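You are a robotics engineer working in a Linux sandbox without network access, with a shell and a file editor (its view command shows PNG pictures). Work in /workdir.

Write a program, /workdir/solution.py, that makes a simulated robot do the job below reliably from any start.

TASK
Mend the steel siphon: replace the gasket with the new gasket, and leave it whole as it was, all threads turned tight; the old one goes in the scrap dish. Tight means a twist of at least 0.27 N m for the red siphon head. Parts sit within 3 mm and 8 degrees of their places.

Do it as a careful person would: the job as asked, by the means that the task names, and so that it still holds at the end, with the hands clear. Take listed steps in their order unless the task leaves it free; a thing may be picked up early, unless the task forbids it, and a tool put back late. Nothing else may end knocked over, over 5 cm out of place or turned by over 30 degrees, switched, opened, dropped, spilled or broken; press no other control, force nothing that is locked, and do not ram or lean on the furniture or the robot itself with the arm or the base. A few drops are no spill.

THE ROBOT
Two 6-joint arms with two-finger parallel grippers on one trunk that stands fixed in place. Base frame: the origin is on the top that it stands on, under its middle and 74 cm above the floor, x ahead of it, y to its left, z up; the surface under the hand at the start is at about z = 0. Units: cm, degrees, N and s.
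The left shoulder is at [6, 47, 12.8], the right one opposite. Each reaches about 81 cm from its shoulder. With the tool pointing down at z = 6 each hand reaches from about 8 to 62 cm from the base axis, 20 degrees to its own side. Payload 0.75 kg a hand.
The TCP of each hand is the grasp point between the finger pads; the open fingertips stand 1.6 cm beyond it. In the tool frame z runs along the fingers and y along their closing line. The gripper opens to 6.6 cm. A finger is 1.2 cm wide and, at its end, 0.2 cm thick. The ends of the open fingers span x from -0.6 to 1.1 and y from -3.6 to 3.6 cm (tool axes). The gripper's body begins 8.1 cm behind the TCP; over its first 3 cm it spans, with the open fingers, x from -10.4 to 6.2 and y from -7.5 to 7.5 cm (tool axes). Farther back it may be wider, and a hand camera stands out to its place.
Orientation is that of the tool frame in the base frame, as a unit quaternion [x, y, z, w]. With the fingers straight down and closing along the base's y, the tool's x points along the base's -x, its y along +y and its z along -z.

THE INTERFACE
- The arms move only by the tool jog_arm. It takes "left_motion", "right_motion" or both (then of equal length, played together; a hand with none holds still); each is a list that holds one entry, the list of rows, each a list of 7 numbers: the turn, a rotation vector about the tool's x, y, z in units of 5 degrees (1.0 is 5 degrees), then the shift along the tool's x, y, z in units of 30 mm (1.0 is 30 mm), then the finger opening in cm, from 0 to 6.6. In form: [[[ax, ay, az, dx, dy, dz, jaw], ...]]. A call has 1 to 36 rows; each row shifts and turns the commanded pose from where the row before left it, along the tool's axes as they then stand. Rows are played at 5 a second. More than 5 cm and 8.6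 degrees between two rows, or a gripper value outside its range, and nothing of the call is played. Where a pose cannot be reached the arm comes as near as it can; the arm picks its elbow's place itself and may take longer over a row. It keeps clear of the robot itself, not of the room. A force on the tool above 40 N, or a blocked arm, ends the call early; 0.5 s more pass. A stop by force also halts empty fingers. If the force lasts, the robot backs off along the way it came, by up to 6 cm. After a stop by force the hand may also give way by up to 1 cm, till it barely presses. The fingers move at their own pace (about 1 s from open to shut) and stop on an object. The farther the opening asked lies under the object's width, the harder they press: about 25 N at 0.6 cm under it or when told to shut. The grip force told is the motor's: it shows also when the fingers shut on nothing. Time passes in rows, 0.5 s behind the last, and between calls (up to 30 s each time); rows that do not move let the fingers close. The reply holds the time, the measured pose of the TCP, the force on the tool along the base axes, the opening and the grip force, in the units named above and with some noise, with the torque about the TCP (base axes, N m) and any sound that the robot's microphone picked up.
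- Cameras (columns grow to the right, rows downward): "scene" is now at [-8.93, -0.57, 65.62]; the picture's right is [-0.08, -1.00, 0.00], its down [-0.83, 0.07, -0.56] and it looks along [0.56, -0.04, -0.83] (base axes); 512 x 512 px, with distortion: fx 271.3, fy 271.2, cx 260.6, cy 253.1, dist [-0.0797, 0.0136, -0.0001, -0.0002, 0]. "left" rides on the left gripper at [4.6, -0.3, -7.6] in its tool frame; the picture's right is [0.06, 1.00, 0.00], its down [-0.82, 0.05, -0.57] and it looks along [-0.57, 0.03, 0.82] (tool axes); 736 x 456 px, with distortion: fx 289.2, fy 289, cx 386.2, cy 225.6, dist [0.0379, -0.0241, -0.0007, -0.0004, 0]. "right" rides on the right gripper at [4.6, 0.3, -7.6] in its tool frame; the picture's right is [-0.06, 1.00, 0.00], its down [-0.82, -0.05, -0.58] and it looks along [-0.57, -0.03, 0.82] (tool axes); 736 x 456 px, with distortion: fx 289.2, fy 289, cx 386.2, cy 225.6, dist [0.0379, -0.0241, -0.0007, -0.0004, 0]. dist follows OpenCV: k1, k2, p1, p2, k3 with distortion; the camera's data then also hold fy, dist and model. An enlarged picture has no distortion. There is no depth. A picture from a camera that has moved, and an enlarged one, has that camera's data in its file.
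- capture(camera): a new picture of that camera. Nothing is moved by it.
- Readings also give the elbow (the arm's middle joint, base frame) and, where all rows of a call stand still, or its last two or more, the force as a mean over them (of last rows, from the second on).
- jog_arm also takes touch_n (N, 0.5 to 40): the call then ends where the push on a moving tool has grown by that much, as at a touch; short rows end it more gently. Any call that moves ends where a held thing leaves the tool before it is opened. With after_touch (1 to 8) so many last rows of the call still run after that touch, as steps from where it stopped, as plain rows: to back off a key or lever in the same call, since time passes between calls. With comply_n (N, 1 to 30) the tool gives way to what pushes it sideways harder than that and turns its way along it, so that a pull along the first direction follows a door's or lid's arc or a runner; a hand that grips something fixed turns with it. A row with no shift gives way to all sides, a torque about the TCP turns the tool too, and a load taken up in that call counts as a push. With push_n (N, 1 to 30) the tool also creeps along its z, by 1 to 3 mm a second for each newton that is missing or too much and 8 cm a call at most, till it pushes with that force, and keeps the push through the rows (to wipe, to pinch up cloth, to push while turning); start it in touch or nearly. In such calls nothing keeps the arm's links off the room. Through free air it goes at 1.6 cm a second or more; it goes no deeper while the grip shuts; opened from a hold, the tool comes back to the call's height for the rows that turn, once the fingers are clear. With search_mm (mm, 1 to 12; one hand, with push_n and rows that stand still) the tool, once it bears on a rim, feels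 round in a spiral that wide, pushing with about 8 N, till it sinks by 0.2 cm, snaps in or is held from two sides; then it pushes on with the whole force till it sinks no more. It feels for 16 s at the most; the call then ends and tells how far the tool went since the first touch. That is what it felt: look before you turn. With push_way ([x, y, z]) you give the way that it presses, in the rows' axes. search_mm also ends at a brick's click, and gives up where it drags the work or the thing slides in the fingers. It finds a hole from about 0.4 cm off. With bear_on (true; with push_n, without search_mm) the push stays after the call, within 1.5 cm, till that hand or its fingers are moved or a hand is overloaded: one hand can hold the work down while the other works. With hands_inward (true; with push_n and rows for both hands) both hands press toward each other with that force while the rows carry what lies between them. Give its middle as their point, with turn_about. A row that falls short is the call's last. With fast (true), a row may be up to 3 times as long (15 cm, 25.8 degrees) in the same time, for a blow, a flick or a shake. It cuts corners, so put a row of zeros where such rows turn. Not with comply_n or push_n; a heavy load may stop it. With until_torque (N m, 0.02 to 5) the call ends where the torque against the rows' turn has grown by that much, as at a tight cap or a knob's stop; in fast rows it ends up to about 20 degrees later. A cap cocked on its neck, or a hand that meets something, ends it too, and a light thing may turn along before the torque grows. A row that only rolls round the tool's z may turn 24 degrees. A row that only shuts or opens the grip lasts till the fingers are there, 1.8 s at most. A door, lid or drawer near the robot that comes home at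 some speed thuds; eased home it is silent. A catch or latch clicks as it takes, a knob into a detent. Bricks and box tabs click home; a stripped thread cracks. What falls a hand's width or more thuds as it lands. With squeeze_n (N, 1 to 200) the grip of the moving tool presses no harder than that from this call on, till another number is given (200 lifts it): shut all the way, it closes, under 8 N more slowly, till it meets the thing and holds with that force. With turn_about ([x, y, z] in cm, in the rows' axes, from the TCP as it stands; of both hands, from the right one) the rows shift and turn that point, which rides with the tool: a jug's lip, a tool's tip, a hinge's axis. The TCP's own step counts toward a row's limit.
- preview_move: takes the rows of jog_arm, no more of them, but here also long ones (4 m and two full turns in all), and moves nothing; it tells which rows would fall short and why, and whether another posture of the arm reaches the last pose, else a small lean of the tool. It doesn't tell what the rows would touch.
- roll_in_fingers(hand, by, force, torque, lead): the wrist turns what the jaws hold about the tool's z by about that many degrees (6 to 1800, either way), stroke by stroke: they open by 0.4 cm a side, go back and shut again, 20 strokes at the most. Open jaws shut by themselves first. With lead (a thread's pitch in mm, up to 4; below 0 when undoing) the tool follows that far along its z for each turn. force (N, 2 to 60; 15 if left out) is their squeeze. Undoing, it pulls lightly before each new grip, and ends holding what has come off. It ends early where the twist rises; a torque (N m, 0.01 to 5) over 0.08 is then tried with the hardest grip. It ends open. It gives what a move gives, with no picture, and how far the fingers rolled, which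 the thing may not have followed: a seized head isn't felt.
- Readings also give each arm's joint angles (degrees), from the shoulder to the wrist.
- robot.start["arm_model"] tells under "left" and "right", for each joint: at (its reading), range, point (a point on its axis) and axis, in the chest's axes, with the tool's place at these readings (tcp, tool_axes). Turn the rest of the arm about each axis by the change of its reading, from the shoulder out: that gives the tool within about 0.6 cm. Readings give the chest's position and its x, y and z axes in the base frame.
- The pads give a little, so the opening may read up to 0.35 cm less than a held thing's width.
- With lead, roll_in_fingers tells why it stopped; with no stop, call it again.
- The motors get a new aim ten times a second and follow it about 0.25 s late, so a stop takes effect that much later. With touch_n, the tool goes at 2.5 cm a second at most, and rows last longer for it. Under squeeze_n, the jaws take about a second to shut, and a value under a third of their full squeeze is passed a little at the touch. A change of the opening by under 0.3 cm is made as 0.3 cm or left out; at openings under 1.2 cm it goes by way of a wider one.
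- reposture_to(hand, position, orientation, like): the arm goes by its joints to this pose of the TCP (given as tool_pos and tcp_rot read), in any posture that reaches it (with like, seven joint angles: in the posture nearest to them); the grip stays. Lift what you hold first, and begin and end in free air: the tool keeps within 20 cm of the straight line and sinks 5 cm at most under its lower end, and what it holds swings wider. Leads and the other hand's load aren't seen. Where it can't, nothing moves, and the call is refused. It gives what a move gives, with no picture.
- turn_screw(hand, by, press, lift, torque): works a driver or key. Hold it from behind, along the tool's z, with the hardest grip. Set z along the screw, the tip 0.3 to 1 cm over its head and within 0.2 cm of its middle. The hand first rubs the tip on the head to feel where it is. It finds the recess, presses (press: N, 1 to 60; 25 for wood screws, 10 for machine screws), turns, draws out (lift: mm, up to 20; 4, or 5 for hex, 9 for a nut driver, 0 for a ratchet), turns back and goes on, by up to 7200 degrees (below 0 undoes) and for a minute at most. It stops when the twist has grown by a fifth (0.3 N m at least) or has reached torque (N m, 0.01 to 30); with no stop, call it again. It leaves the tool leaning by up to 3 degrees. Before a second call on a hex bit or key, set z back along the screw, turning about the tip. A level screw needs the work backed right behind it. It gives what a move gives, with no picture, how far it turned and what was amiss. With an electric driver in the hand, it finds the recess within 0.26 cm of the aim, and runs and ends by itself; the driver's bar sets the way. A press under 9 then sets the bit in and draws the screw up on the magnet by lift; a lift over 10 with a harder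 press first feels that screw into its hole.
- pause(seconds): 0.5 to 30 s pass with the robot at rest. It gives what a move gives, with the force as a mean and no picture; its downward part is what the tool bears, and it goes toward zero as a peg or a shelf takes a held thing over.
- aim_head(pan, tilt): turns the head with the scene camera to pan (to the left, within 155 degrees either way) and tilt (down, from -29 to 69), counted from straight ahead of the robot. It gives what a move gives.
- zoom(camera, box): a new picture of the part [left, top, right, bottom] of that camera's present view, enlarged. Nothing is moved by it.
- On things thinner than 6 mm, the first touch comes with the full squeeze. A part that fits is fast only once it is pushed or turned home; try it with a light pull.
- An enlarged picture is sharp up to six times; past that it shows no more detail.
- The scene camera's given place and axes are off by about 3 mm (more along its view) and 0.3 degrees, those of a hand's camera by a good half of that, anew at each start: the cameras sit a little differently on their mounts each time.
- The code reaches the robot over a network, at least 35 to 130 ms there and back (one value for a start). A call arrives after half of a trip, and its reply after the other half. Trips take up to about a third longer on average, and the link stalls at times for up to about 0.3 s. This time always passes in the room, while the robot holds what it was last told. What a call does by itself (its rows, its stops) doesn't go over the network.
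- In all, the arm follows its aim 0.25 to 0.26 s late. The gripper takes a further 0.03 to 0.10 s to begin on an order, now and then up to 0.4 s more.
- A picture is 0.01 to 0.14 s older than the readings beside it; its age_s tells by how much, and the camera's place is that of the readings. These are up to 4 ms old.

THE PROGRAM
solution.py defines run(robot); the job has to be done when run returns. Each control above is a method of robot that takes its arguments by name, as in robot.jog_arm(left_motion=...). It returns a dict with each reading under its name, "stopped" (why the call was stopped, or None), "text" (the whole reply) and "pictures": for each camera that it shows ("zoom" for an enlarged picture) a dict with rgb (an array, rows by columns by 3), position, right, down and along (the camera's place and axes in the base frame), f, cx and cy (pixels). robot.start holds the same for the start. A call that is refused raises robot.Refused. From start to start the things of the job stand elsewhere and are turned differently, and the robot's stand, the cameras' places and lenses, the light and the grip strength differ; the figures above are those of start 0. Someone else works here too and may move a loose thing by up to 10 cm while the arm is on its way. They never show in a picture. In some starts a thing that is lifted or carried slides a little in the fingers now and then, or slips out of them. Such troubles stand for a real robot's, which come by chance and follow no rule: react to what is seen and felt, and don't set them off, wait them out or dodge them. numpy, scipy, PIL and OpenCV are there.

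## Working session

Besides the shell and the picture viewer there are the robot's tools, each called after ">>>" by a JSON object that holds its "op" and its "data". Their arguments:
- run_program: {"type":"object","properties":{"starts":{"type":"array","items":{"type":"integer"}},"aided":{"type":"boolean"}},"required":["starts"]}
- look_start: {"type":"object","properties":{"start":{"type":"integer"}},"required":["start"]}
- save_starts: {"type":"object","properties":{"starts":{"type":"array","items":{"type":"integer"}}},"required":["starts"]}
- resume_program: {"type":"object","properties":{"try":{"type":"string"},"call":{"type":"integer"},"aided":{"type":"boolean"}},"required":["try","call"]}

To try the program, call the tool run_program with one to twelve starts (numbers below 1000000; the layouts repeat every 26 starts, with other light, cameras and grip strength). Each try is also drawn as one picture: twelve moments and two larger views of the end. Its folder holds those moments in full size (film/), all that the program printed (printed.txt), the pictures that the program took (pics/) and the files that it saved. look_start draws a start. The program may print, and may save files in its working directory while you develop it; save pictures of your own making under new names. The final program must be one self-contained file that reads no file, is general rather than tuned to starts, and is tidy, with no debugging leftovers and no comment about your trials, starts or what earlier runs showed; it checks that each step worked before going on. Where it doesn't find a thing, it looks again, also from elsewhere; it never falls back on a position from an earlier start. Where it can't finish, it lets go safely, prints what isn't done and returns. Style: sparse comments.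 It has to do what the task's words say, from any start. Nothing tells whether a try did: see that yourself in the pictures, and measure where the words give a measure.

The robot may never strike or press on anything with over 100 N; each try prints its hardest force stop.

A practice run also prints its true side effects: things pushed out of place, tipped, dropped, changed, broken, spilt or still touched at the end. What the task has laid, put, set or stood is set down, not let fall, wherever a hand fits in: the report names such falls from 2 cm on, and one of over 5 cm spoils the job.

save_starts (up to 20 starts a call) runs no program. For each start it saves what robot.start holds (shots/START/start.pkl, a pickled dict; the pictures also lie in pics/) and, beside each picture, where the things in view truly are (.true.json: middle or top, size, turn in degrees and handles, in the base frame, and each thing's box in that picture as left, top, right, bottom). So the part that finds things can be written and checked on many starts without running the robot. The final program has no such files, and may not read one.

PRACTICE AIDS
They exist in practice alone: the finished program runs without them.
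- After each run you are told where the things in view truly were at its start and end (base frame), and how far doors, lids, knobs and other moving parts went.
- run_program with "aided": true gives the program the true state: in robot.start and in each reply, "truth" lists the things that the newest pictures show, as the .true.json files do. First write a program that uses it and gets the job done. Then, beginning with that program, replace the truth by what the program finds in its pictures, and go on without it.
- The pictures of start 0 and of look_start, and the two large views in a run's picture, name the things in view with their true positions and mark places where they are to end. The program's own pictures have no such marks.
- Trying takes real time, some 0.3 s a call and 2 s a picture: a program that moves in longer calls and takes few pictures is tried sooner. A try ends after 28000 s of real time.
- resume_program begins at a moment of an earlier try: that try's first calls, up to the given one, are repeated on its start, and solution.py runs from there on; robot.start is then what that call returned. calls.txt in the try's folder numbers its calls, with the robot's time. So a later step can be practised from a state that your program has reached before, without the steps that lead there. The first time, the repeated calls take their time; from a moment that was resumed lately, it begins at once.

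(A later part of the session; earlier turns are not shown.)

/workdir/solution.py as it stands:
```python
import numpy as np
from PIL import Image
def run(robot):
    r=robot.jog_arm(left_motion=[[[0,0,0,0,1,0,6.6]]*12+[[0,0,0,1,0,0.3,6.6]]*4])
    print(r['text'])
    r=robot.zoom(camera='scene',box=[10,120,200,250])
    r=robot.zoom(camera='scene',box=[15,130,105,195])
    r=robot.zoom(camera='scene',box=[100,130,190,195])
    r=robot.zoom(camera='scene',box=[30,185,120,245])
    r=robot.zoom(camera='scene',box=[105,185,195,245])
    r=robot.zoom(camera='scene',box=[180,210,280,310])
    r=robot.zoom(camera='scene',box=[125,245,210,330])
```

View /workdir/pics/all0.png

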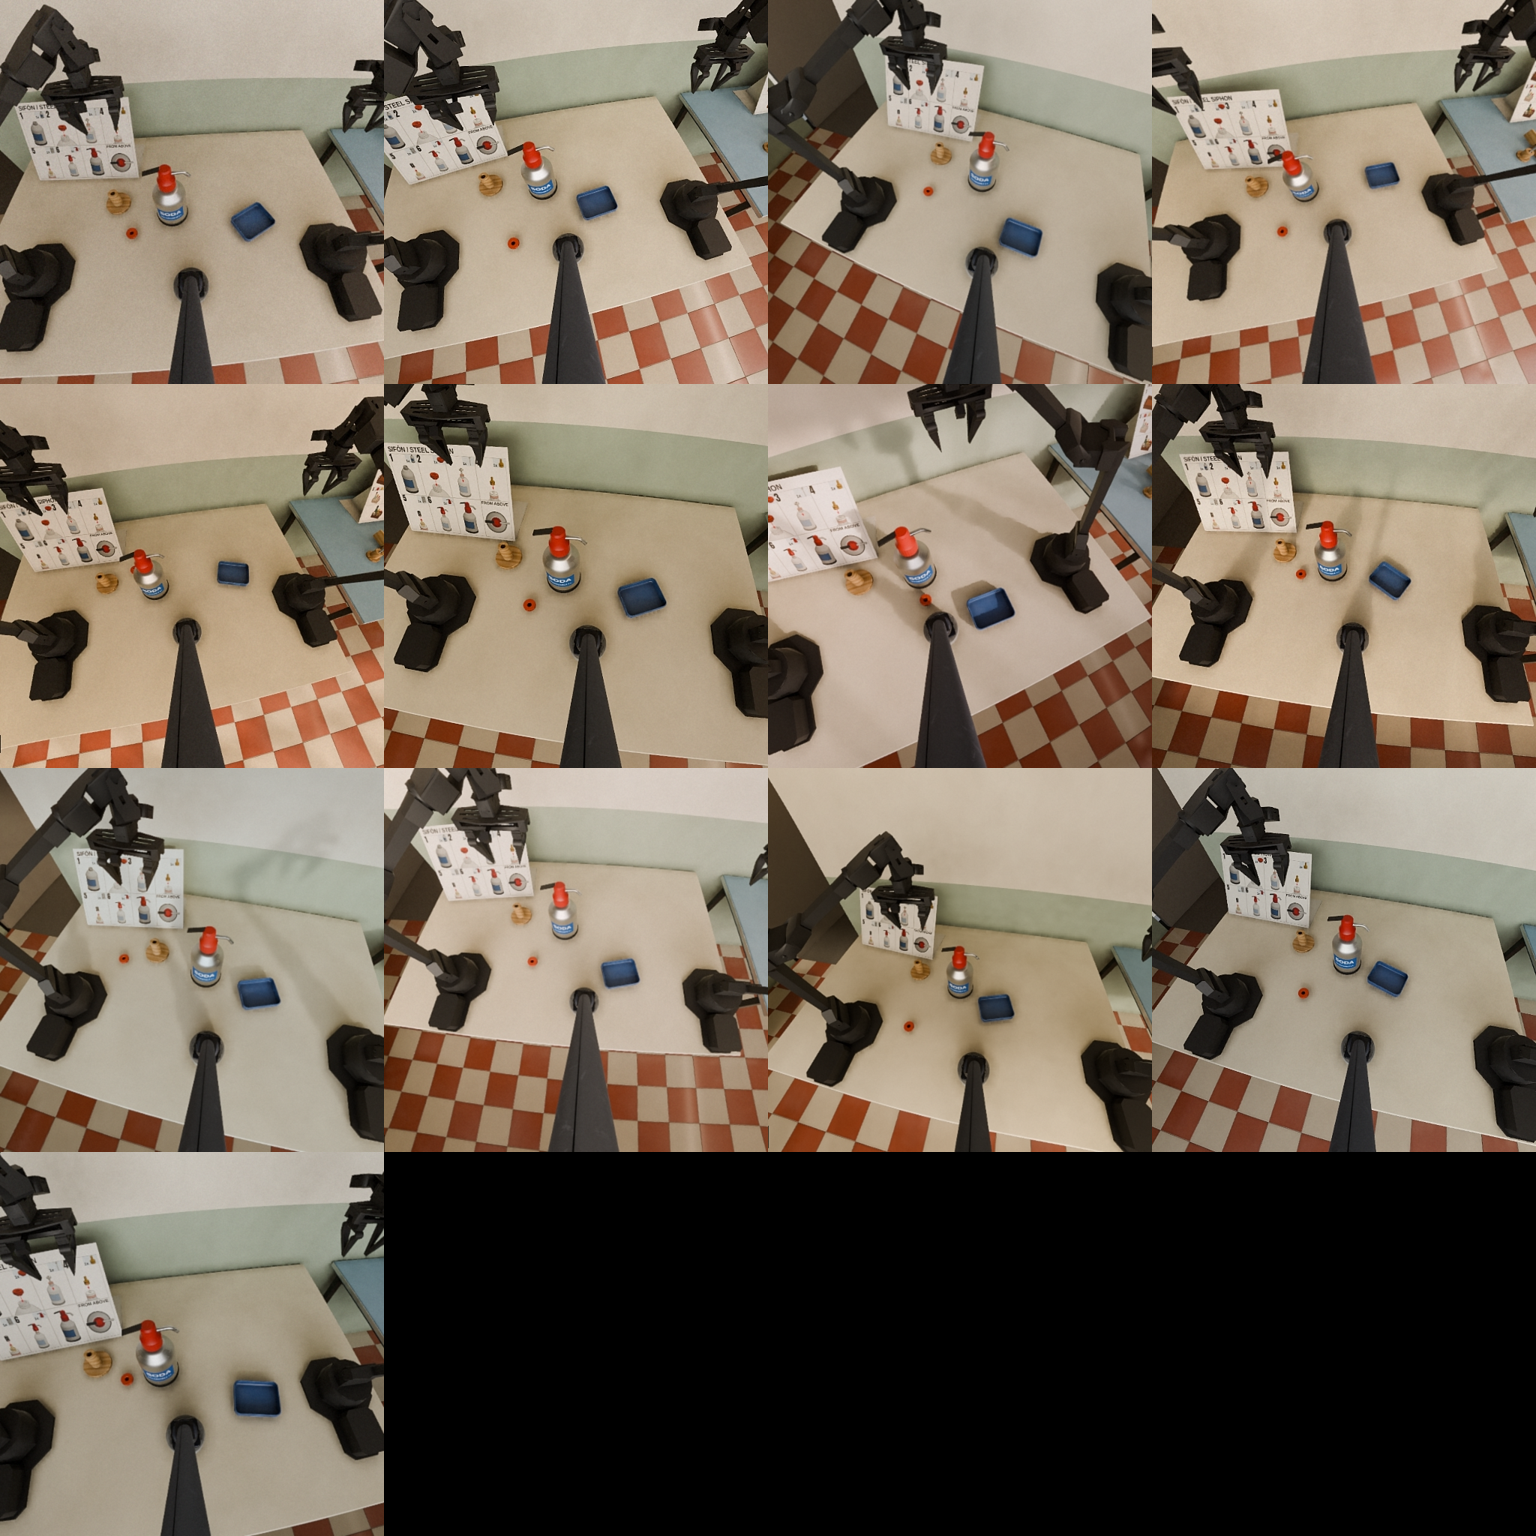

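```bash
cd /workdir; cat > mont.py <<'E'
import sys
from PIL import Image, ImageDraw
def mont(files,out,cols=2,w=None):
    ims=[Image.open(f).convert('RGB') for f in files]
    if w: ims=[im.resize((w,int(im.height*w/im.width)),Image.LANCZOS) for im in ims]
    W=max(i.width for i in ims);H=max(i.height for i in ims)
    rows=(len(ims)+cols-1)//cols
    M=Image.new('RGB',(W*cols,H*rows))
    d=ImageDraw.Draw(M)
    for j,im in enumerate(ims):
        M.paste(im,(W*(j%cols),H*(j//cols)))
        d.text((W*(j%cols)+3,H*(j//cols)+3),'/'.join(files[j].split('/')[-3::2]),fill=(255,255,0))
    M.save(out)
if __name__=='__main__':
    mont(sys.argv[4:],sys.argv[1],int(sys.argv[2]),int(sys.argv[3]) or None)
E
python3 mont.py pics/m.png 3 0 runs/005_start0/pics/00[2-8]_zoom.png
```

```text
(no output)
```

View /workdir/pics/m.png

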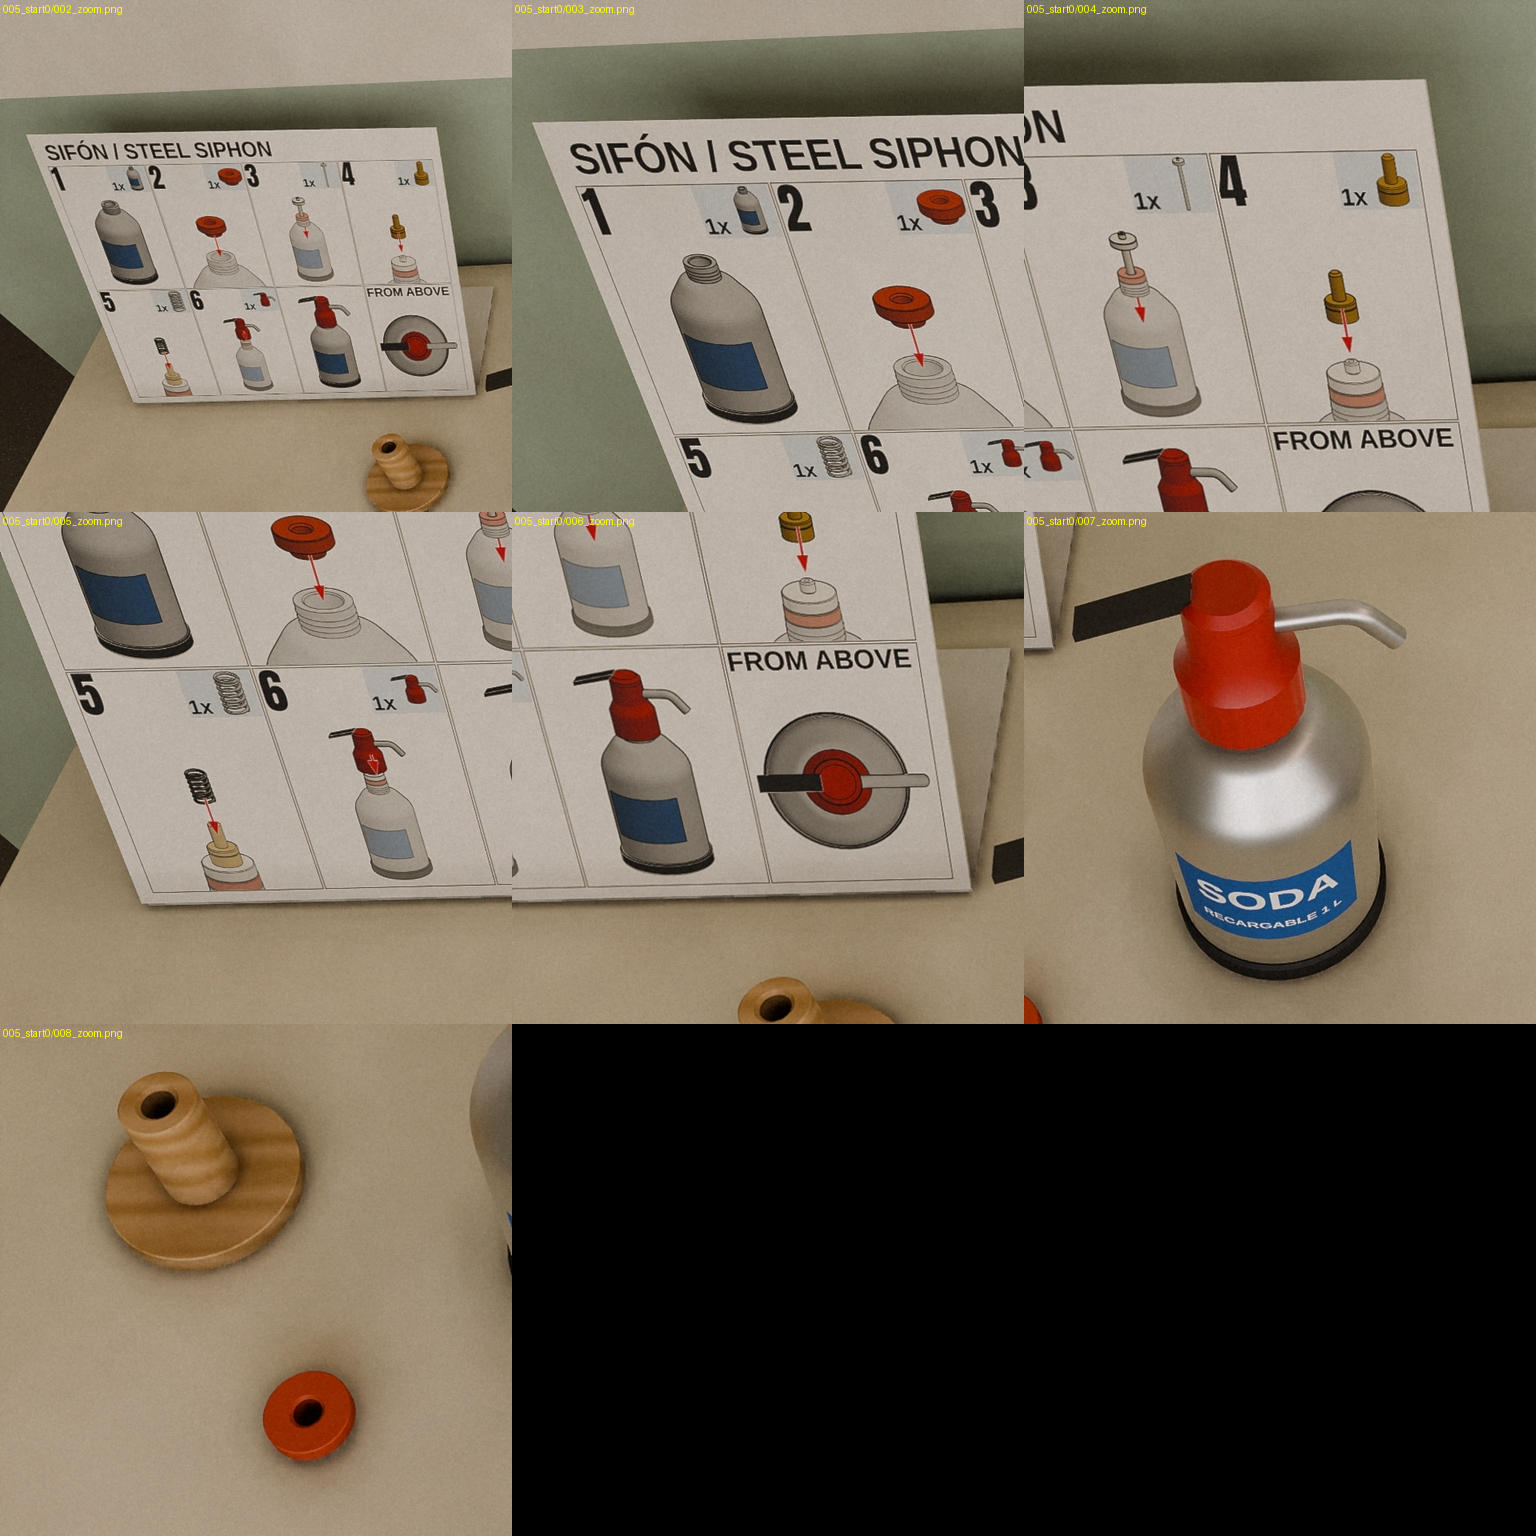

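```bash
cd /workdir; mkdir -p dev; cat > dev/base.py <<'E'
import numpy as np
import cv2
from scipy.spatial.transform import Rotation as Rot
from scipy.optimize import least_squares

UP = np.array([0.0, 0.0, 1.0])


def unit(v):
    v = np.asarray(v, float)
    return v / np.linalg.norm(v)


def rot(axis, deg):
    return Rot.from_rotvec(unit(axis) * np.radians(deg)).as_matrix()


def rotvec(R):
    return Rot.from_matrix(R).as_rotvec()


def tool_rot(azimuth, pitch, roll=0.0):
    """Fingers toward `azimuth`, `pitch` below level; with no roll the camera is underneath."""
    a, p = np.radians([azimuth, pitch])
    d = np.array([np.cos(a), np.sin(a), 0.0])
    z = np.cos(p) * d - np.sin(p) * UP
    x = -np.sin(p) * d - np.cos(p) * UP
    return np.column_stack([x, np.cross(z, x), z]) @ rot([0, 0, 1], roll)


class Chain:
    def __init__(self, model, chest):
        self.q0 = np.array(model['at'], float)
        self.limits = np.array(model['range'], float)
        self.points = np.array(model['point'], float) + chest
        self.axes = np.array(model['axis'], float)
        self.tcp = np.array(model['tcp'], float) + chest
        self.R = Rot.from_matrix(np.array(model['tool_axes'], float).T).as_matrix()
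        self.live = [i for i in range(7) if np.linalg.norm(self.axes[i]) > 0.5]
        self.shoulder = self.points[1]

    def fk(self, q, full=False):
        R, t = np.eye(3), np.zeros(3)
        pts, axs = [], []
        for i in self.live:
            pts.append(R @ self.points[i] + t)
            axs.append(R @ unit(self.axes[i]))
            Ri = rot(self.axes[i], q[i] - self.q0[i])
            t = t + R @ (self.points[i] - Ri @ self.points[i])
            R = R @ Ri
        p = R @ self.tcp + t
        if full:
            return p, R @ self.R, np.array(pts), np.array(axs)
        return p, R @ self.R

    def ik(self, p, R, q):
        q = np.array(q, float)
        for _ in range(60):
            pc, Rc, pts, axs = self.fk(q, True)
            e = np.r_[p - pc, 20 * rotvec(R @ Rc.T)]
            if np.linalg.norm(e) < 0.01:
                break
            J = np.vstack([np.cross(axs, pc - pts).T, 20 * axs.T])
            dq = np.degrees(np.linalg.solve(J.T @ J + 0.5 * np.eye(6), J.T @ e))
            q[self.live] += dq * min(1.0, 20 / np.abs(dq).max())
            q = np.clip(q, self.limits[:, 0], self.limits[:, 1])
        return q, np.linalg.norm(e)


class Arm:
    def __init__(self, bot, side):
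        self.bot, self.side = bot, side
        s = bot.last
        self.chain = Chain(s['arm_model'][side], np.array(s['chest position'], float))
        self.jaw = 6.6
        self.cp, self.cR = self.p, self.R

    p = property(lambda s: np.array(s.bot.last[s.side + '_tool_pos'], float))
    R = property(lambda s: Rot.from_quat(s.bot.last[s.side + '_tcp_rot']).as_matrix())
    q = property(lambda s: np.array(s.bot.last[s.side + '_joint angles'], float))
    gap = property(lambda s: s.bot.last[s.side + '_finger_gap'])
    force = property(lambda s: np.array(s.bot.last[s.side + '_ft_force'], float))
    moment = property(lambda s: np.array(s.bot.last[s.side + '_moment'], float))

    def azimuth(self, p):
        d = np.asarray(p)[:2] - self.chain.shoulder[:2]
        return np.degrees(np.arctan2(d[1], d[0]))

    def play(self, poses, **kw):
        r = None
        for k in range(0, len(poses), 36):
            rows = []
            for p, R in poses[k:k + 36]:
                turn = np.degrees(rotvec(self.cR.T @ R)) / 5
                rows.append([*map(float, turn), *map(float, self.cR.T @ (p - self.cp) / 3), float(self.jaw)])
                self.cp, self.cR = p, R
            r = self.bot.call('jog_arm', **{self.side + '_motion': [rows]}, **kw)
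            if r['stopped']:
                self.cp, self.cR = self.p, self.R
                break
        return r

    def line(self, p, R=None, speed=12.0, spin=30.0, rest=0, **kw):
        p = np.asarray(p, float)
        R = self.cR if R is None else R
        w = rotvec(R @ self.cR.T)
        n = int(np.ceil(max(np.linalg.norm(p - self.cp) / speed, np.degrees(np.linalg.norm(w)) / spin, 0.01) * 5 * 1.25))
        u = np.arange(1, n + 1) / n
        u = u - 0.25 * np.sin(2 * np.pi * u) / (2 * np.pi)
        poses = [(self.cp + s * (p - self.cp), Rot.from_rotvec(s * w).as_matrix() @ self.cR) for s in u]
        return self.play(poses + poses[-1:] * rest, **kw)

    def grip(self, jaw, **kw):
        self.jaw = jaw
        return self.play([(self.cp, self.cR)] * 2, **kw)

    def settle(self, p, R, tol=0.05, tries=4):
        for _ in range(tries):
            e, w = p - self.p, R @ self.R.T
            if np.linalg.norm(e) < tol and np.degrees(np.linalg.norm(rotvec(w))) < 6 * tol:
                break
            self.line(self.cp + e, w @ self.cR)

    def reposture(self, p, R, like=None):
        kw = {} if like is None else {'like': [float(v) for v in like]}
        r = self.bot.call('reposture_to', hand=self.side, position=[float(v) for v in p],
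                          orientation=[float(v) for v in Rot.from_matrix(R).as_quat()], **kw)
        self.cp, self.cR = np.array(p, float), R
        return r


class Bot:
    def __init__(self, robot):
        self.robot = robot
        self.last = dict(robot.start)
        self.n = 0
        self.log = []

    def call(self, name, **kw):
        r = getattr(self.robot, name)(**kw)
        self.last.update(r)
        self.n += 1
        self.log.append((self.n, name, kw, {k: v for k, v in r.items() if k != 'pictures'}))
        return r

    def truth(self):
        return {t['name']: t for t in self.last.get('truth', []) if 'centre' in t}

    def dump(self):
        import pickle
        pickle.dump(self.log, open('log.pkl', 'wb'))


def show(a, tag=''):
    e = np.degrees(rotvec(a.R @ a.cR.T))
    print(a.bot.n, tag, a.side[0], 'p', a.p, 'p-cmd', np.round(a.p - a.cp, 2), 'rot', np.round(e, 1), 'F', a.force, 'M', a.moment, 'gap', a.gap, 'q', a.q, a.bot.last['stopped'] or '')
E
cat > dev/e1.py <<'E'

def run(robot):
    b=Bot(robot); L=Arm(b,'left'); Rr=Arm(b,'right')
    print(robot.start['truth'])
    B=np.array([25.6,5.0,0])
    az=Rr.azimuth(B); d=np.array([np.cos(np.radians(az)),np.sin(np.radians(az)),0])
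    Rr.reposture(B-d*16+[0,0,20],tool_rot(az,20)); show(Rr,'rep')
    print(b.last['text'])
    b.call('capture',camera='right'); print(b.last['text'], b.last['truth'])
    for i in range(3):
        Rr.line(Rr.cp); show(Rr,'zero')
    for i in range(6):
        Rr.line(Rr.cp+[0,0,0.1]); show(Rr,'up')
    for i in range(6):
        Rr.line(Rr.cp+[0,0,-0.1]); show(Rr,'dn')
    for i in range(6):
        Rr.line(Rr.cp+[0.1,0,0]); show(Rr,'x+')
    for i in range(6):
        Rr.line(Rr.cp+[-0.1,0,0]); show(Rr,'x-')
    Rr.line(B-d*12+[0,0,12],tool_rot(az,35)); show(Rr)
    b.call('capture',camera='right')
    L.line(B+[0,0,29],tool_rot(0,90)); show(L)
    b.call('capture',camera='left')
    b.call('capture',camera='right')
    b.call('capture',camera='scene')
    b.call('zoom',camera='left',box=[250,30,500,280])
    b.call('zoom',camera='scene',box=[140,130,300,290])
    b.dump()
E
cat dev/base.py dev/e1.py > solution.py
```

```text
(no output)
```

>>> {"op": "run_program", "data": {"starts": [0], "aided": true}}

```text
start 0: the program ran to its end; ended at 29 s after 37 calls; force stops 0; side effects: none; picture: runs/006_start0/film.png
truly, at the start (base frame, cm): new gasket middle [18.1, 18.8, 0.8], turned 129.0 degrees; red siphon head middle [25.6, 4.5, 21.1], turned -90.0 degrees; scrap dish top [19.2, -22.6, 0.4], turned -63.0 degrees; steel siphon bottle middle [25.6, 5.0, 9.3], turned -90.0 degrees; tube stand middle [30.6, 25.0, 3.8], turned -90.0 degrees; leaflet middle [52.9, 38.8, 13.3], turned -93.0 degrees; scrap dish middle [19.2, -22.6, 1.3], turned -63.0 degrees
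truly, at the end (base frame, cm): new gasket middle [18.1, 18.8, 0.8], turned 129.0 degrees; red siphon head middle [25.6, 4.5, 21.1], turned -90.0 degrees; scrap dish top [19.2, -22.6, 0.4], turned -63.0 degrees; steel siphon bottle middle [25.6, 5.0, 9.3], turned -90.0 degrees; scrap dish middle [19.2, -22.6, 1.3], turned -63.0 degrees; tube stand middle [30.6, 25.0, 3.8], turned -90.0 degrees
q [ 69.2 -19.4   0.  142.5  -0.3 -12.2   0. ] 
18 x+ r p [ 19.91 -10.06  19.49] p-cmd [-0.14 -0.09 -0.51] rot [-0.9  0.2  0.3] F [-2.  -0.3  2.9] M [-0.14  0.02  0.  ] gap 6.61 q [ 69.2 -19.3   0.  142.5  -1.3 -12.3   0.9] 
19 x+ r p [ 19.91 -10.03  19.5 ] p-cmd [-0.24 -0.06 -0.5 ] rot [-0.7  0.1  0.4] F [-1.6 -1.   3. ] M [-0.13  0.02  0.03] gap 6.61 q [ 69.1 -19.2   0.  142.5  -2.7 -12.5   2.2] 
20 x+ r p [ 19.92 -10.04  19.47] p-cmd [-0.33 -0.07 -0.53] rot [-0.9  0.1  0.4] F [-1.7 -0.7  2.9] M [-0.1  -0.02 -0.01] gap 6.61 q [ 69.1 -19.2   0.  142.6  -2.7 -12.5   2.2] 
21 x+ r p [ 20.01 -10.08  19.47] p-cmd [-0.34 -0.11 -0.53] rot [-0.9  0.1  0.4] F [-1.8 -0.8  0.1] M [ 0.01 -0.04 -0.01] gap 6.61 q [ 68.8 -19.2   0.  142.6  -3.9 -12.5   3.2] 
22 x+ r p [ 20.08 -10.08  19.35] p-cmd [-0.37 -0.11 -0.65] rot [-1.   0.2  0.5] F [-1.3 -2.   1.5] M [-0.01 -0.04  0.04] gap 6.61 q [ 68.6 -19.    0.  142.5  -4.8 -12.5   4. ] 
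23 x+ r p [ 20.17 -10.13  19.31] p-cmd [-0.38 -0.16 -0.69] rot [-1.1  0.2  0.5] F [-2.2 -2.1  0.5] M [-0.12  0.02 -0.01] gap 6.61 q [ 68.3 -18.9   0.  142.5  -5.9 -12.5   5. ] 
24 x- r p [ 20.19 -10.14  19.3 ] p-cmd [-0.26 -0.17 -0.7 ] rot [-1.1  0.2  0.4] F [-1.6  0.9  2.1] M [-0.15 -0.01  0.  ] gap 6.61 q [ 68.3 -18.9   0.  142.5  -6.1 -12.5   5.2] 
25 x- r p [ 20.3  -10.16  19.29] p-cmd [-0.05 -0.19 -0.71] rot [-1.   0.5 -0.1] F [1.5 1.3 1.2] M [-0.11  0.07  0.01] gap 6.61 q [ 68.3 -18.9   0.  142.6  -4.4 -12.5   4. ] 
26 x- r p [ 20.35 -10.19  19.28] p-cmd [ 0.1  -0.22 -0.72] rot [-1.   0.5 -0.1] F [1.5 0.3 2.2] M [-0.13  0.09  0.  ] gap 6.61 q [ 68.3 -18.9   0.  142.6  -3.6 -12.5   3.3] 
27 x- r p [ 20.29 -10.17  19.27] p-cmd [ 0.14 -0.2  -0.73] rot [-1.   0.5 -0.4] F [2.8 0.7 1.9] M [-0.12  0.08 -0.01] gap 6.61 q [ 68.5 -18.9   0.  142.6  -2.1 -12.5   2. ] 
28 x- r p [ 20.25 -10.19  19.28] p-cmd [ 0.2  -0.22 -0.72] rot [-1.   0.5 -0.4] F [2.  1.5 1.5] M [-0.14  0.09 -0.01] gap 6.61 q [ 68.7 -18.9   0.  142.6  -1.3 -12.5   1.2] 
29 x- r p [ 20.2  -10.17  19.28] p-cmd [ 0.25 -0.2  -0.72] rot [-0.9  0.6 -0.5] F [3.  2.3 1.6] M [-0.16  0.11  0.  ] gap 6.61 q [ 68.9 -18.9   0.  142.6  -0.5 -12.5   0.6] 
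30  r p [21.22 -6.7  11.19] p-cmd [-0.14 -0.47 -0.81] rot [-1.3  0.4 -0. ] F [-1.3 -4.   0.6] M [ 0.12 -0.07 -0.02] gap 6.61 q [ 69.3  -2.5   0.  134.4   0.7  -5.6  -0.8] 
32  l p [25.68  5.11 28.93] p-cmd [ 0.08  0.11 -0.07] rot [ 0.5  0.  -0. ] F [-4.5 13.1 -8.4] M [-0.06  0.03 -0.09] gap 6.61 q [ 64.9  27.3   0.   38.8  -0.2 114.4  64.8]
```

```bash
cd /workdir; cut -c1-900 runs/006_start0/printed.txt | head -42 | tail -41 | grep -v '^right_\|^left_\|^chest'; ls runs/006_start0 runs/006_start0/pics; python3 mont.py pics/m.png 2 0 runs/006_start0/pics/0{02,31,33,34,36,37}*.png
```

```text
1 rep r p [ 20.11 -10.1   19.61] p-cmd [ 0.16 -0.13 -0.39] rot [-1.   0.4 -0.5] F [ 2.4 -0.6  3. ] M [-0.14  0.13 -0.01] gap 6.61 q [ 69.2 -19.4   0.  142.2   1.3 -11.8  -1.2] 
clock: 3.2
head pan, tilt: [-4.6, 56.1]
taken [{'name': 'new gasket', 'centre': [18.1, 18.8, 0.8], 'size': [3.7, 3.7, 1.6], 'yaw': 129.0, 'tilt': 0, 'foot_top_z': [0.0, 1.6]}, {'name': 'red siphon head', 'centre': [25.6, 4.5, 21.1], 'size': [13.0, 5.2, 7.6], 'yaw': -90.0, 'tilt': 0, 'foot_top_z': [17.3, 24.9]}, {'name': 'scrap dish', 'top': [19.2, -22.6, 0.4], 'size': [12.4, 9.4], 'yaw': -63.0}, {'name': 'steel siphon bottle', 'centre': [25.6, 5.0, 9.3], 'size': [11.0, 11.0, 18.5], 'yaw': -90.0, 'tilt': 0, 'foot_top_z': [0.0, 18.5]}, {'name': 'scrap dish', 'centre': [19.2, -22.6, 1.3], 'size': [13.0, 10.0, 2.5], 'yaw': -63.0, 'tilt': 0, 'foot_top_z': [0.0, 2.5]}, {'name': 'tube stand', 'centre': [30.6, 25.0, 3.8], 'size': [9.0, 9.0, 7.5], 'yaw': -90.0, 'tilt': 0, 'foot_top_z': [0.0, 7.5]}, {'name': 'leaflet', 'centre': [52.9, 38.8, 13.3], 'size': [42.0, 19.3, 26.5], 'yaw': -93.0, 'tilt': 0, 'foot_top_z': [0.0, 26.5]}]
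3 zero r p [ 19.99 -10.11  19.57] p-cmd [ 0.04 -0.14 -0.43] rot [-0.7  0.4 -0.1] F [1.7 1.1 2.4] M [-0.11  0.08  0.02] gap 6.61 q [ 69.2 -19.3   0.  142.5  -0.3 -12.3   0.4] 
4 zero r p [ 19.98 -10.12  19.55] p-cmd [ 0.03 -0.15 -0.45] rot [-0.7  0.4 -0.1] F [1.  0.4 3.2] M [-0.15  0.1  -0.02] gap 6.61 q [ 69.2 -19.3   0.  142.5  -0.3 -12.3   0.4] 
5 zero r p [ 19.98 -10.12  19.54] p-cmd [ 0.03 -0.15 -0.46] rot [-0.7  0.4 -0.1] F [1.4 0.8 2.9] M [-0.12  0.11  0.03] gap 6.61 q [ 69.2 -19.3   0.  142.5  -0.3 -12.3   0.4] 
6 up r p [ 19.97 -10.13  19.52] p-cmd [ 0.02 -0.16 -0.58] rot [-0.8  0.5 -0.2] F [ 1.5 -0.1  3.1] M [-0.11  0.06  0.  ] gap 6.61 q [ 69.2 -19.3   0.  142.5  -0.3 -12.3   0.4] 
7 up r p [ 19.94 -10.11  19.46] p-cmd [-0.01 -0.14 -0.74] rot [-1.   0.2  0.1] F [-0.3  1.5 -0.2] M [ 0.06 -0.03 -0.05] gap 6.61 q [ 69.2 -19.3   0.  142.6  -0.8 -12.1   0.6] 
8 up r p [ 19.94 -10.15  19.38] p-cmd [-0.01 -0.18 -0.92] rot [-1.2  0.7  0. ] F [ 2.1 -0.4 -2.4] M [0.12 0.   0.03] gap 6.61 q [ 69.2 -19.3   0.  142.6  -0.3 -11.9   0.4] 
9 up r p [ 19.93 -10.16  19.37] p-cmd [-0.02 -0.19 -1.03] rot [-1.3  0.6 -0. ] F [-0.1  1.9 -2.4] M [ 0.13  0.   -0.06] gap 6.61 q [ 69.2 -19.3   0.  142.6  -0.4 -11.8   0.4] 
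10 up r p [ 19.91 -10.21  19.25] p-cmd [-0.04 -0.24 -1.25] rot [-1.6  0.9 -0. ] F [ 2.3  1.3 -4. ] M [ 0.15 -0.05 -0.01] gap 6.61 q [ 69.2 -19.3   0.  142.5  -0.5 -11.4   0.5] 
11 up r p [ 19.91 -10.21  19.26] p-cmd [-0.04 -0.24 -1.34] rot [-1.6  0.9 -0. ] F [ 2.2  1.  -4. ] M [ 0.15 -0.04 -0.02] gap 6.61 q [ 69.2 -19.4   0.  142.5  -0.5 -11.4   0.5] 
12 dn r p [ 19.91 -10.2   19.27] p-cmd [-0.04 -0.23 -1.23] rot [-1.5  0.7 -0. ] F [ 1.4  2.4 -2.8] M [0.11 0.   0.  ] gap 6.61 q [ 69.2 -19.4   0.  142.5  -0.5 -11.4   0.5] 
13 dn r p [ 19.93 -10.21  19.29] p-cmd [-0.02 -0.24 -1.11] rot [-1.6  0.7 -0.2] F [ 0.7  0.  -1.7] M [-0.09  0.04  0.04] gap 6.61 q [ 6.920e+01 -1.940e+01  0.000e+00  1.425e+02 -1.000e-01 -1.140e+01
  1.000e-01] 
14 dn r p [ 19.94 -10.17  19.37] p-cmd [-0.01 -0.2  -0.93] rot [-1.6  0.3  0.1] F [0.4 2.  0. ] M [-0.15  0.    0.  ] gap 6.61 q [ 6.920e+01 -1.940e+01  0.000e+00  1.425e+02 -4.000e-01 -1.160e+01
  1.000e-01] 
15 dn r p [ 19.95 -10.15  19.44] p-cmd [-0.   -0.18 -0.76] rot [-1.3  0.2  0.1] F [0.  0.4 0.5] M [-0.17 -0.02 -0.02] gap 6.61 q [ 69.2 -19.4   0.  142.5  -0.4 -11.9   0. ] 
16 dn r p [ 19.98 -10.1   19.54] p-cmd [ 0.03 -0.13 -0.56] rot [-1.   0.1  0. ] F [0.2 0.4 3.1] M [-0.16  0.01  0.01] gap 6.61 q [ 6.920e+01 -1.940e+01  0.000e+00  1.425e+02 -3.000e-01 -1.220e+01
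 -1.000e-01] 
17 dn r p [ 19.98 -10.1   19.54] p-cmd [ 0.03 -0.13 -0.46] rot [-1.   0.1  0. ] F [-1.2  0.   2.5] M [-0.11  0.03  0.01] gap 6.61 q [ 69.2 -19.4   0.  142.5  -0.3 -12.2   0. ] 
18 x+ r p [ 19.91 -10.06  19.49] p-cmd [-0.14 -0.09 -0.51] rot [-0.9  0.2  0.3] F [-2.  -0.3  2.9] M [-0.14  0.02  0.  ] gap 6.61 q [ 69.2 -19.3   0.  142.5  -1.3 -12.3   0.9] 
runs/006_start0:
calls.txt
film
film.png
log.pkl
pics
printed.txt
solution.py

runs/006_start0/pics:
000_left.json
000_left.png
000_right.json
000_right.png
000_scene.json
000_scene.png
002_right.json
002_right.png
035_right.json
035_right.png
038_left.json
038_left.png
039_right.json
039_right.png
040_scene.json
040_scene.png
041_zoom.json
041_zoom.png
042_zoom.json
042_zoom.pngTraceback (most recent call last):
  File "/workdir/mont.py", line 15, in <module>
    mont(sys.argv[4:],sys.argv[1],int(sys.argv[2]),int(sys.argv[3]) or None)
    ~~~~^^^^^^^^^^^^^^^^^^^^^^^^^^^^^^^^^^^^^^^^^^^^^^^^^^^^^^^^^^^^^^^^^^^^
  File "/workdir/mont.py", line 4, in mont
    ims=[Image.open(f).convert('RGB') for f in files]
         ~~~~~~~~~~^^^
    fp = builtins.open(filename, "rb")
FileNotFoundError: [Errno 2] No such file or directory: 'runs/006_start0/pics/031*.png'
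```

View /workdir/pics/m.png

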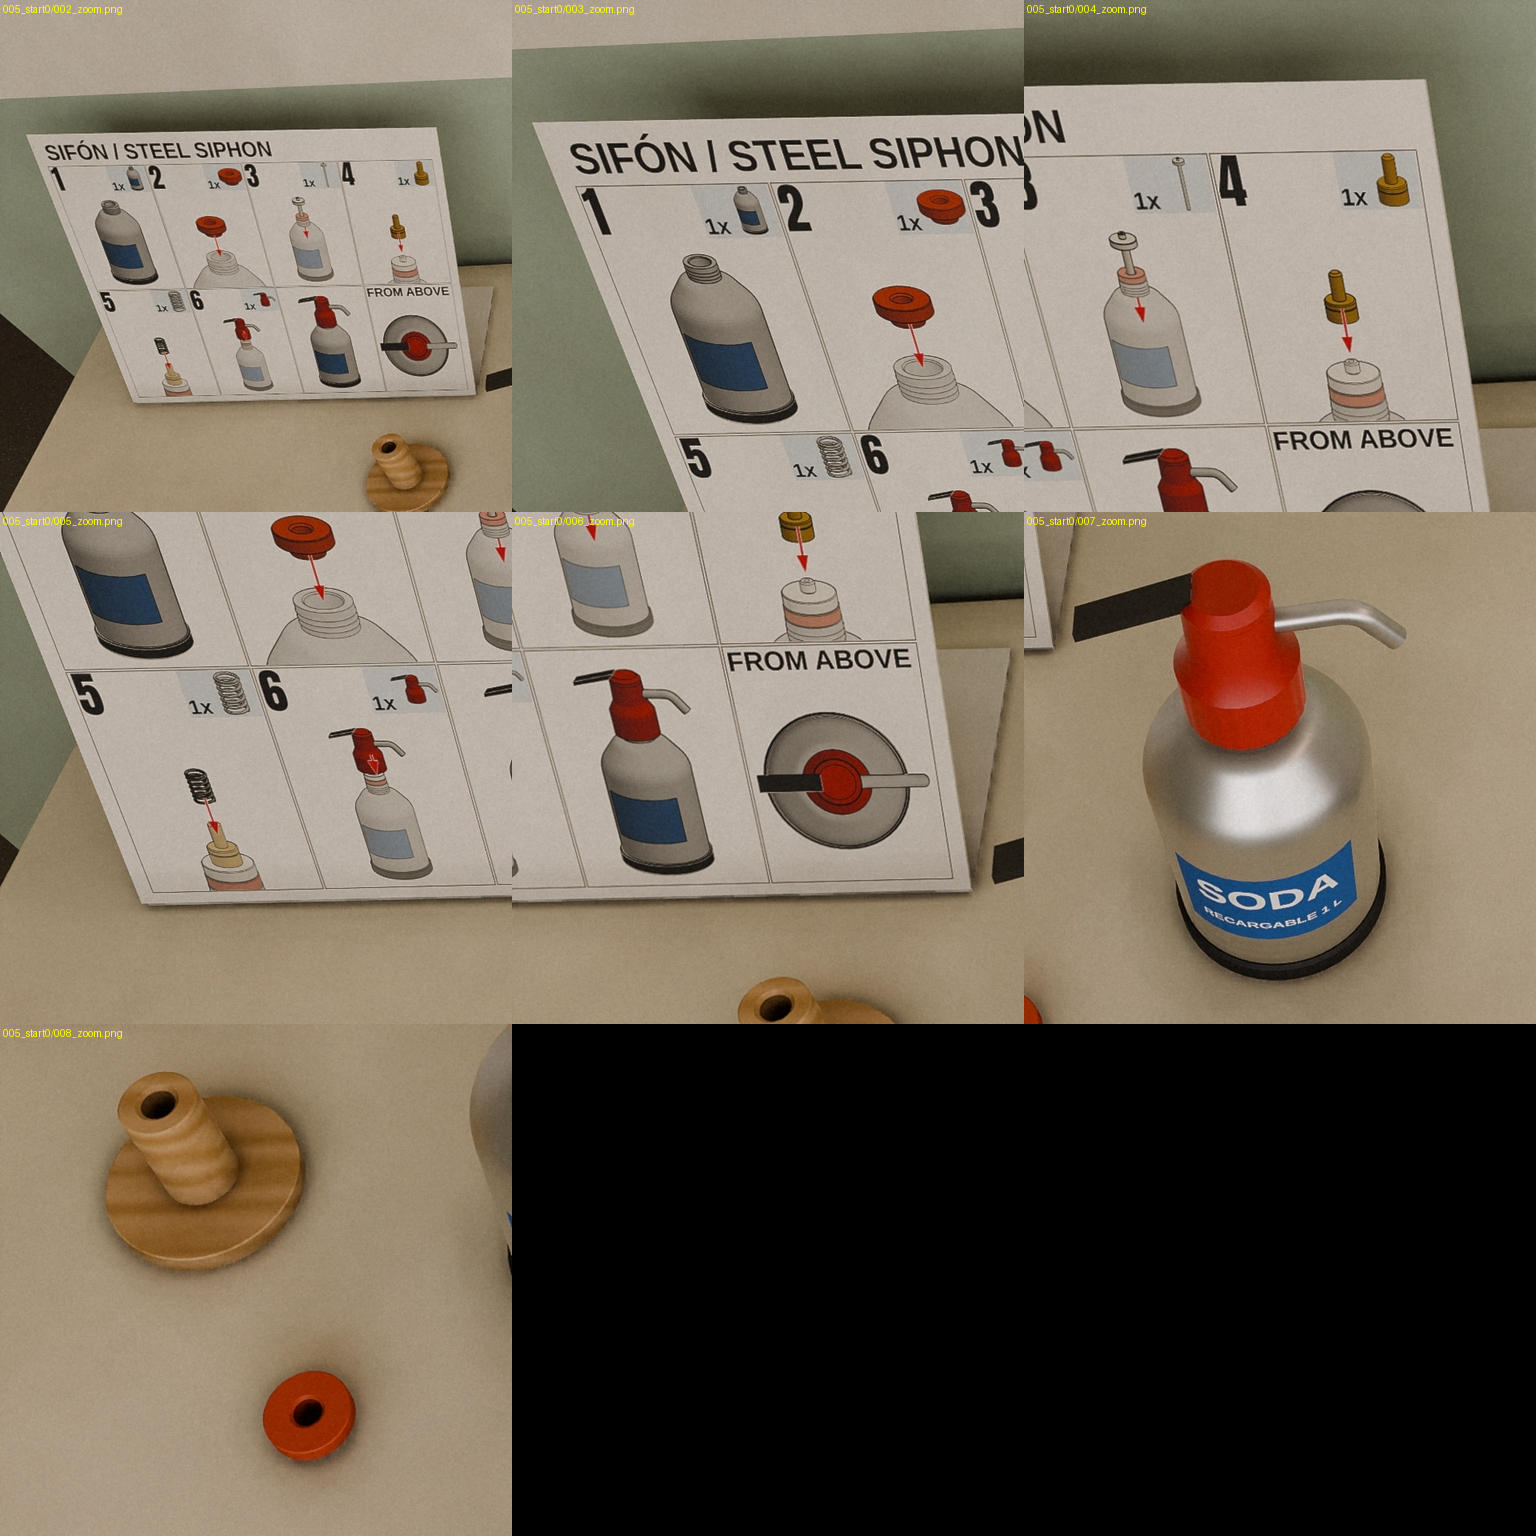

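```bash
cd /workdir; cat runs/006_start0/calls.txt | tr '\n' ';'; python3 mont.py pics/m.png 2 0 runs/006_start0/pics/0{02,35,38,39,41,42}*.png
```

```text
1 3.2 s reposture_to;2 3.2 s capture;3 4.0 s jog_arm;4 4.8 s jog_arm;5 5.5 s jog_arm;6 6.3 s jog_arm;7 7.1 s jog_arm;8 7.9 s jog_arm;9 8.6 s jog_arm;10 9.4 s jog_arm;11 10.2 s jog_arm;12 10.9 s jog_arm;13 11.7 s jog_arm;14 12.5 s jog_arm;15 13.3 s jog_arm;16 14.0 s jog_arm;17 14.8 s jog_arm;18 15.6 s jog_arm;19 16.4 s jog_arm;20 17.4 s jog_arm;21 18.2 s jog_arm;22 18.9 s jog_arm;23 19.7 s jog_arm;24 20.5 s jog_arm;25 21.2 s jog_arm;26 22.0 s jog_arm;27 22.8 s jog_arm;28 23.6 s jog_arm;29 24.3 s jog_arm;30 25.9 s jog_arm;31 26.0 s capture;32 28.3 s jog_arm;33 28.4 s capture;34 28.4 s capture;35 28.6 s capture;36 28.7 s zoom;37 28.8 s zoom;
```

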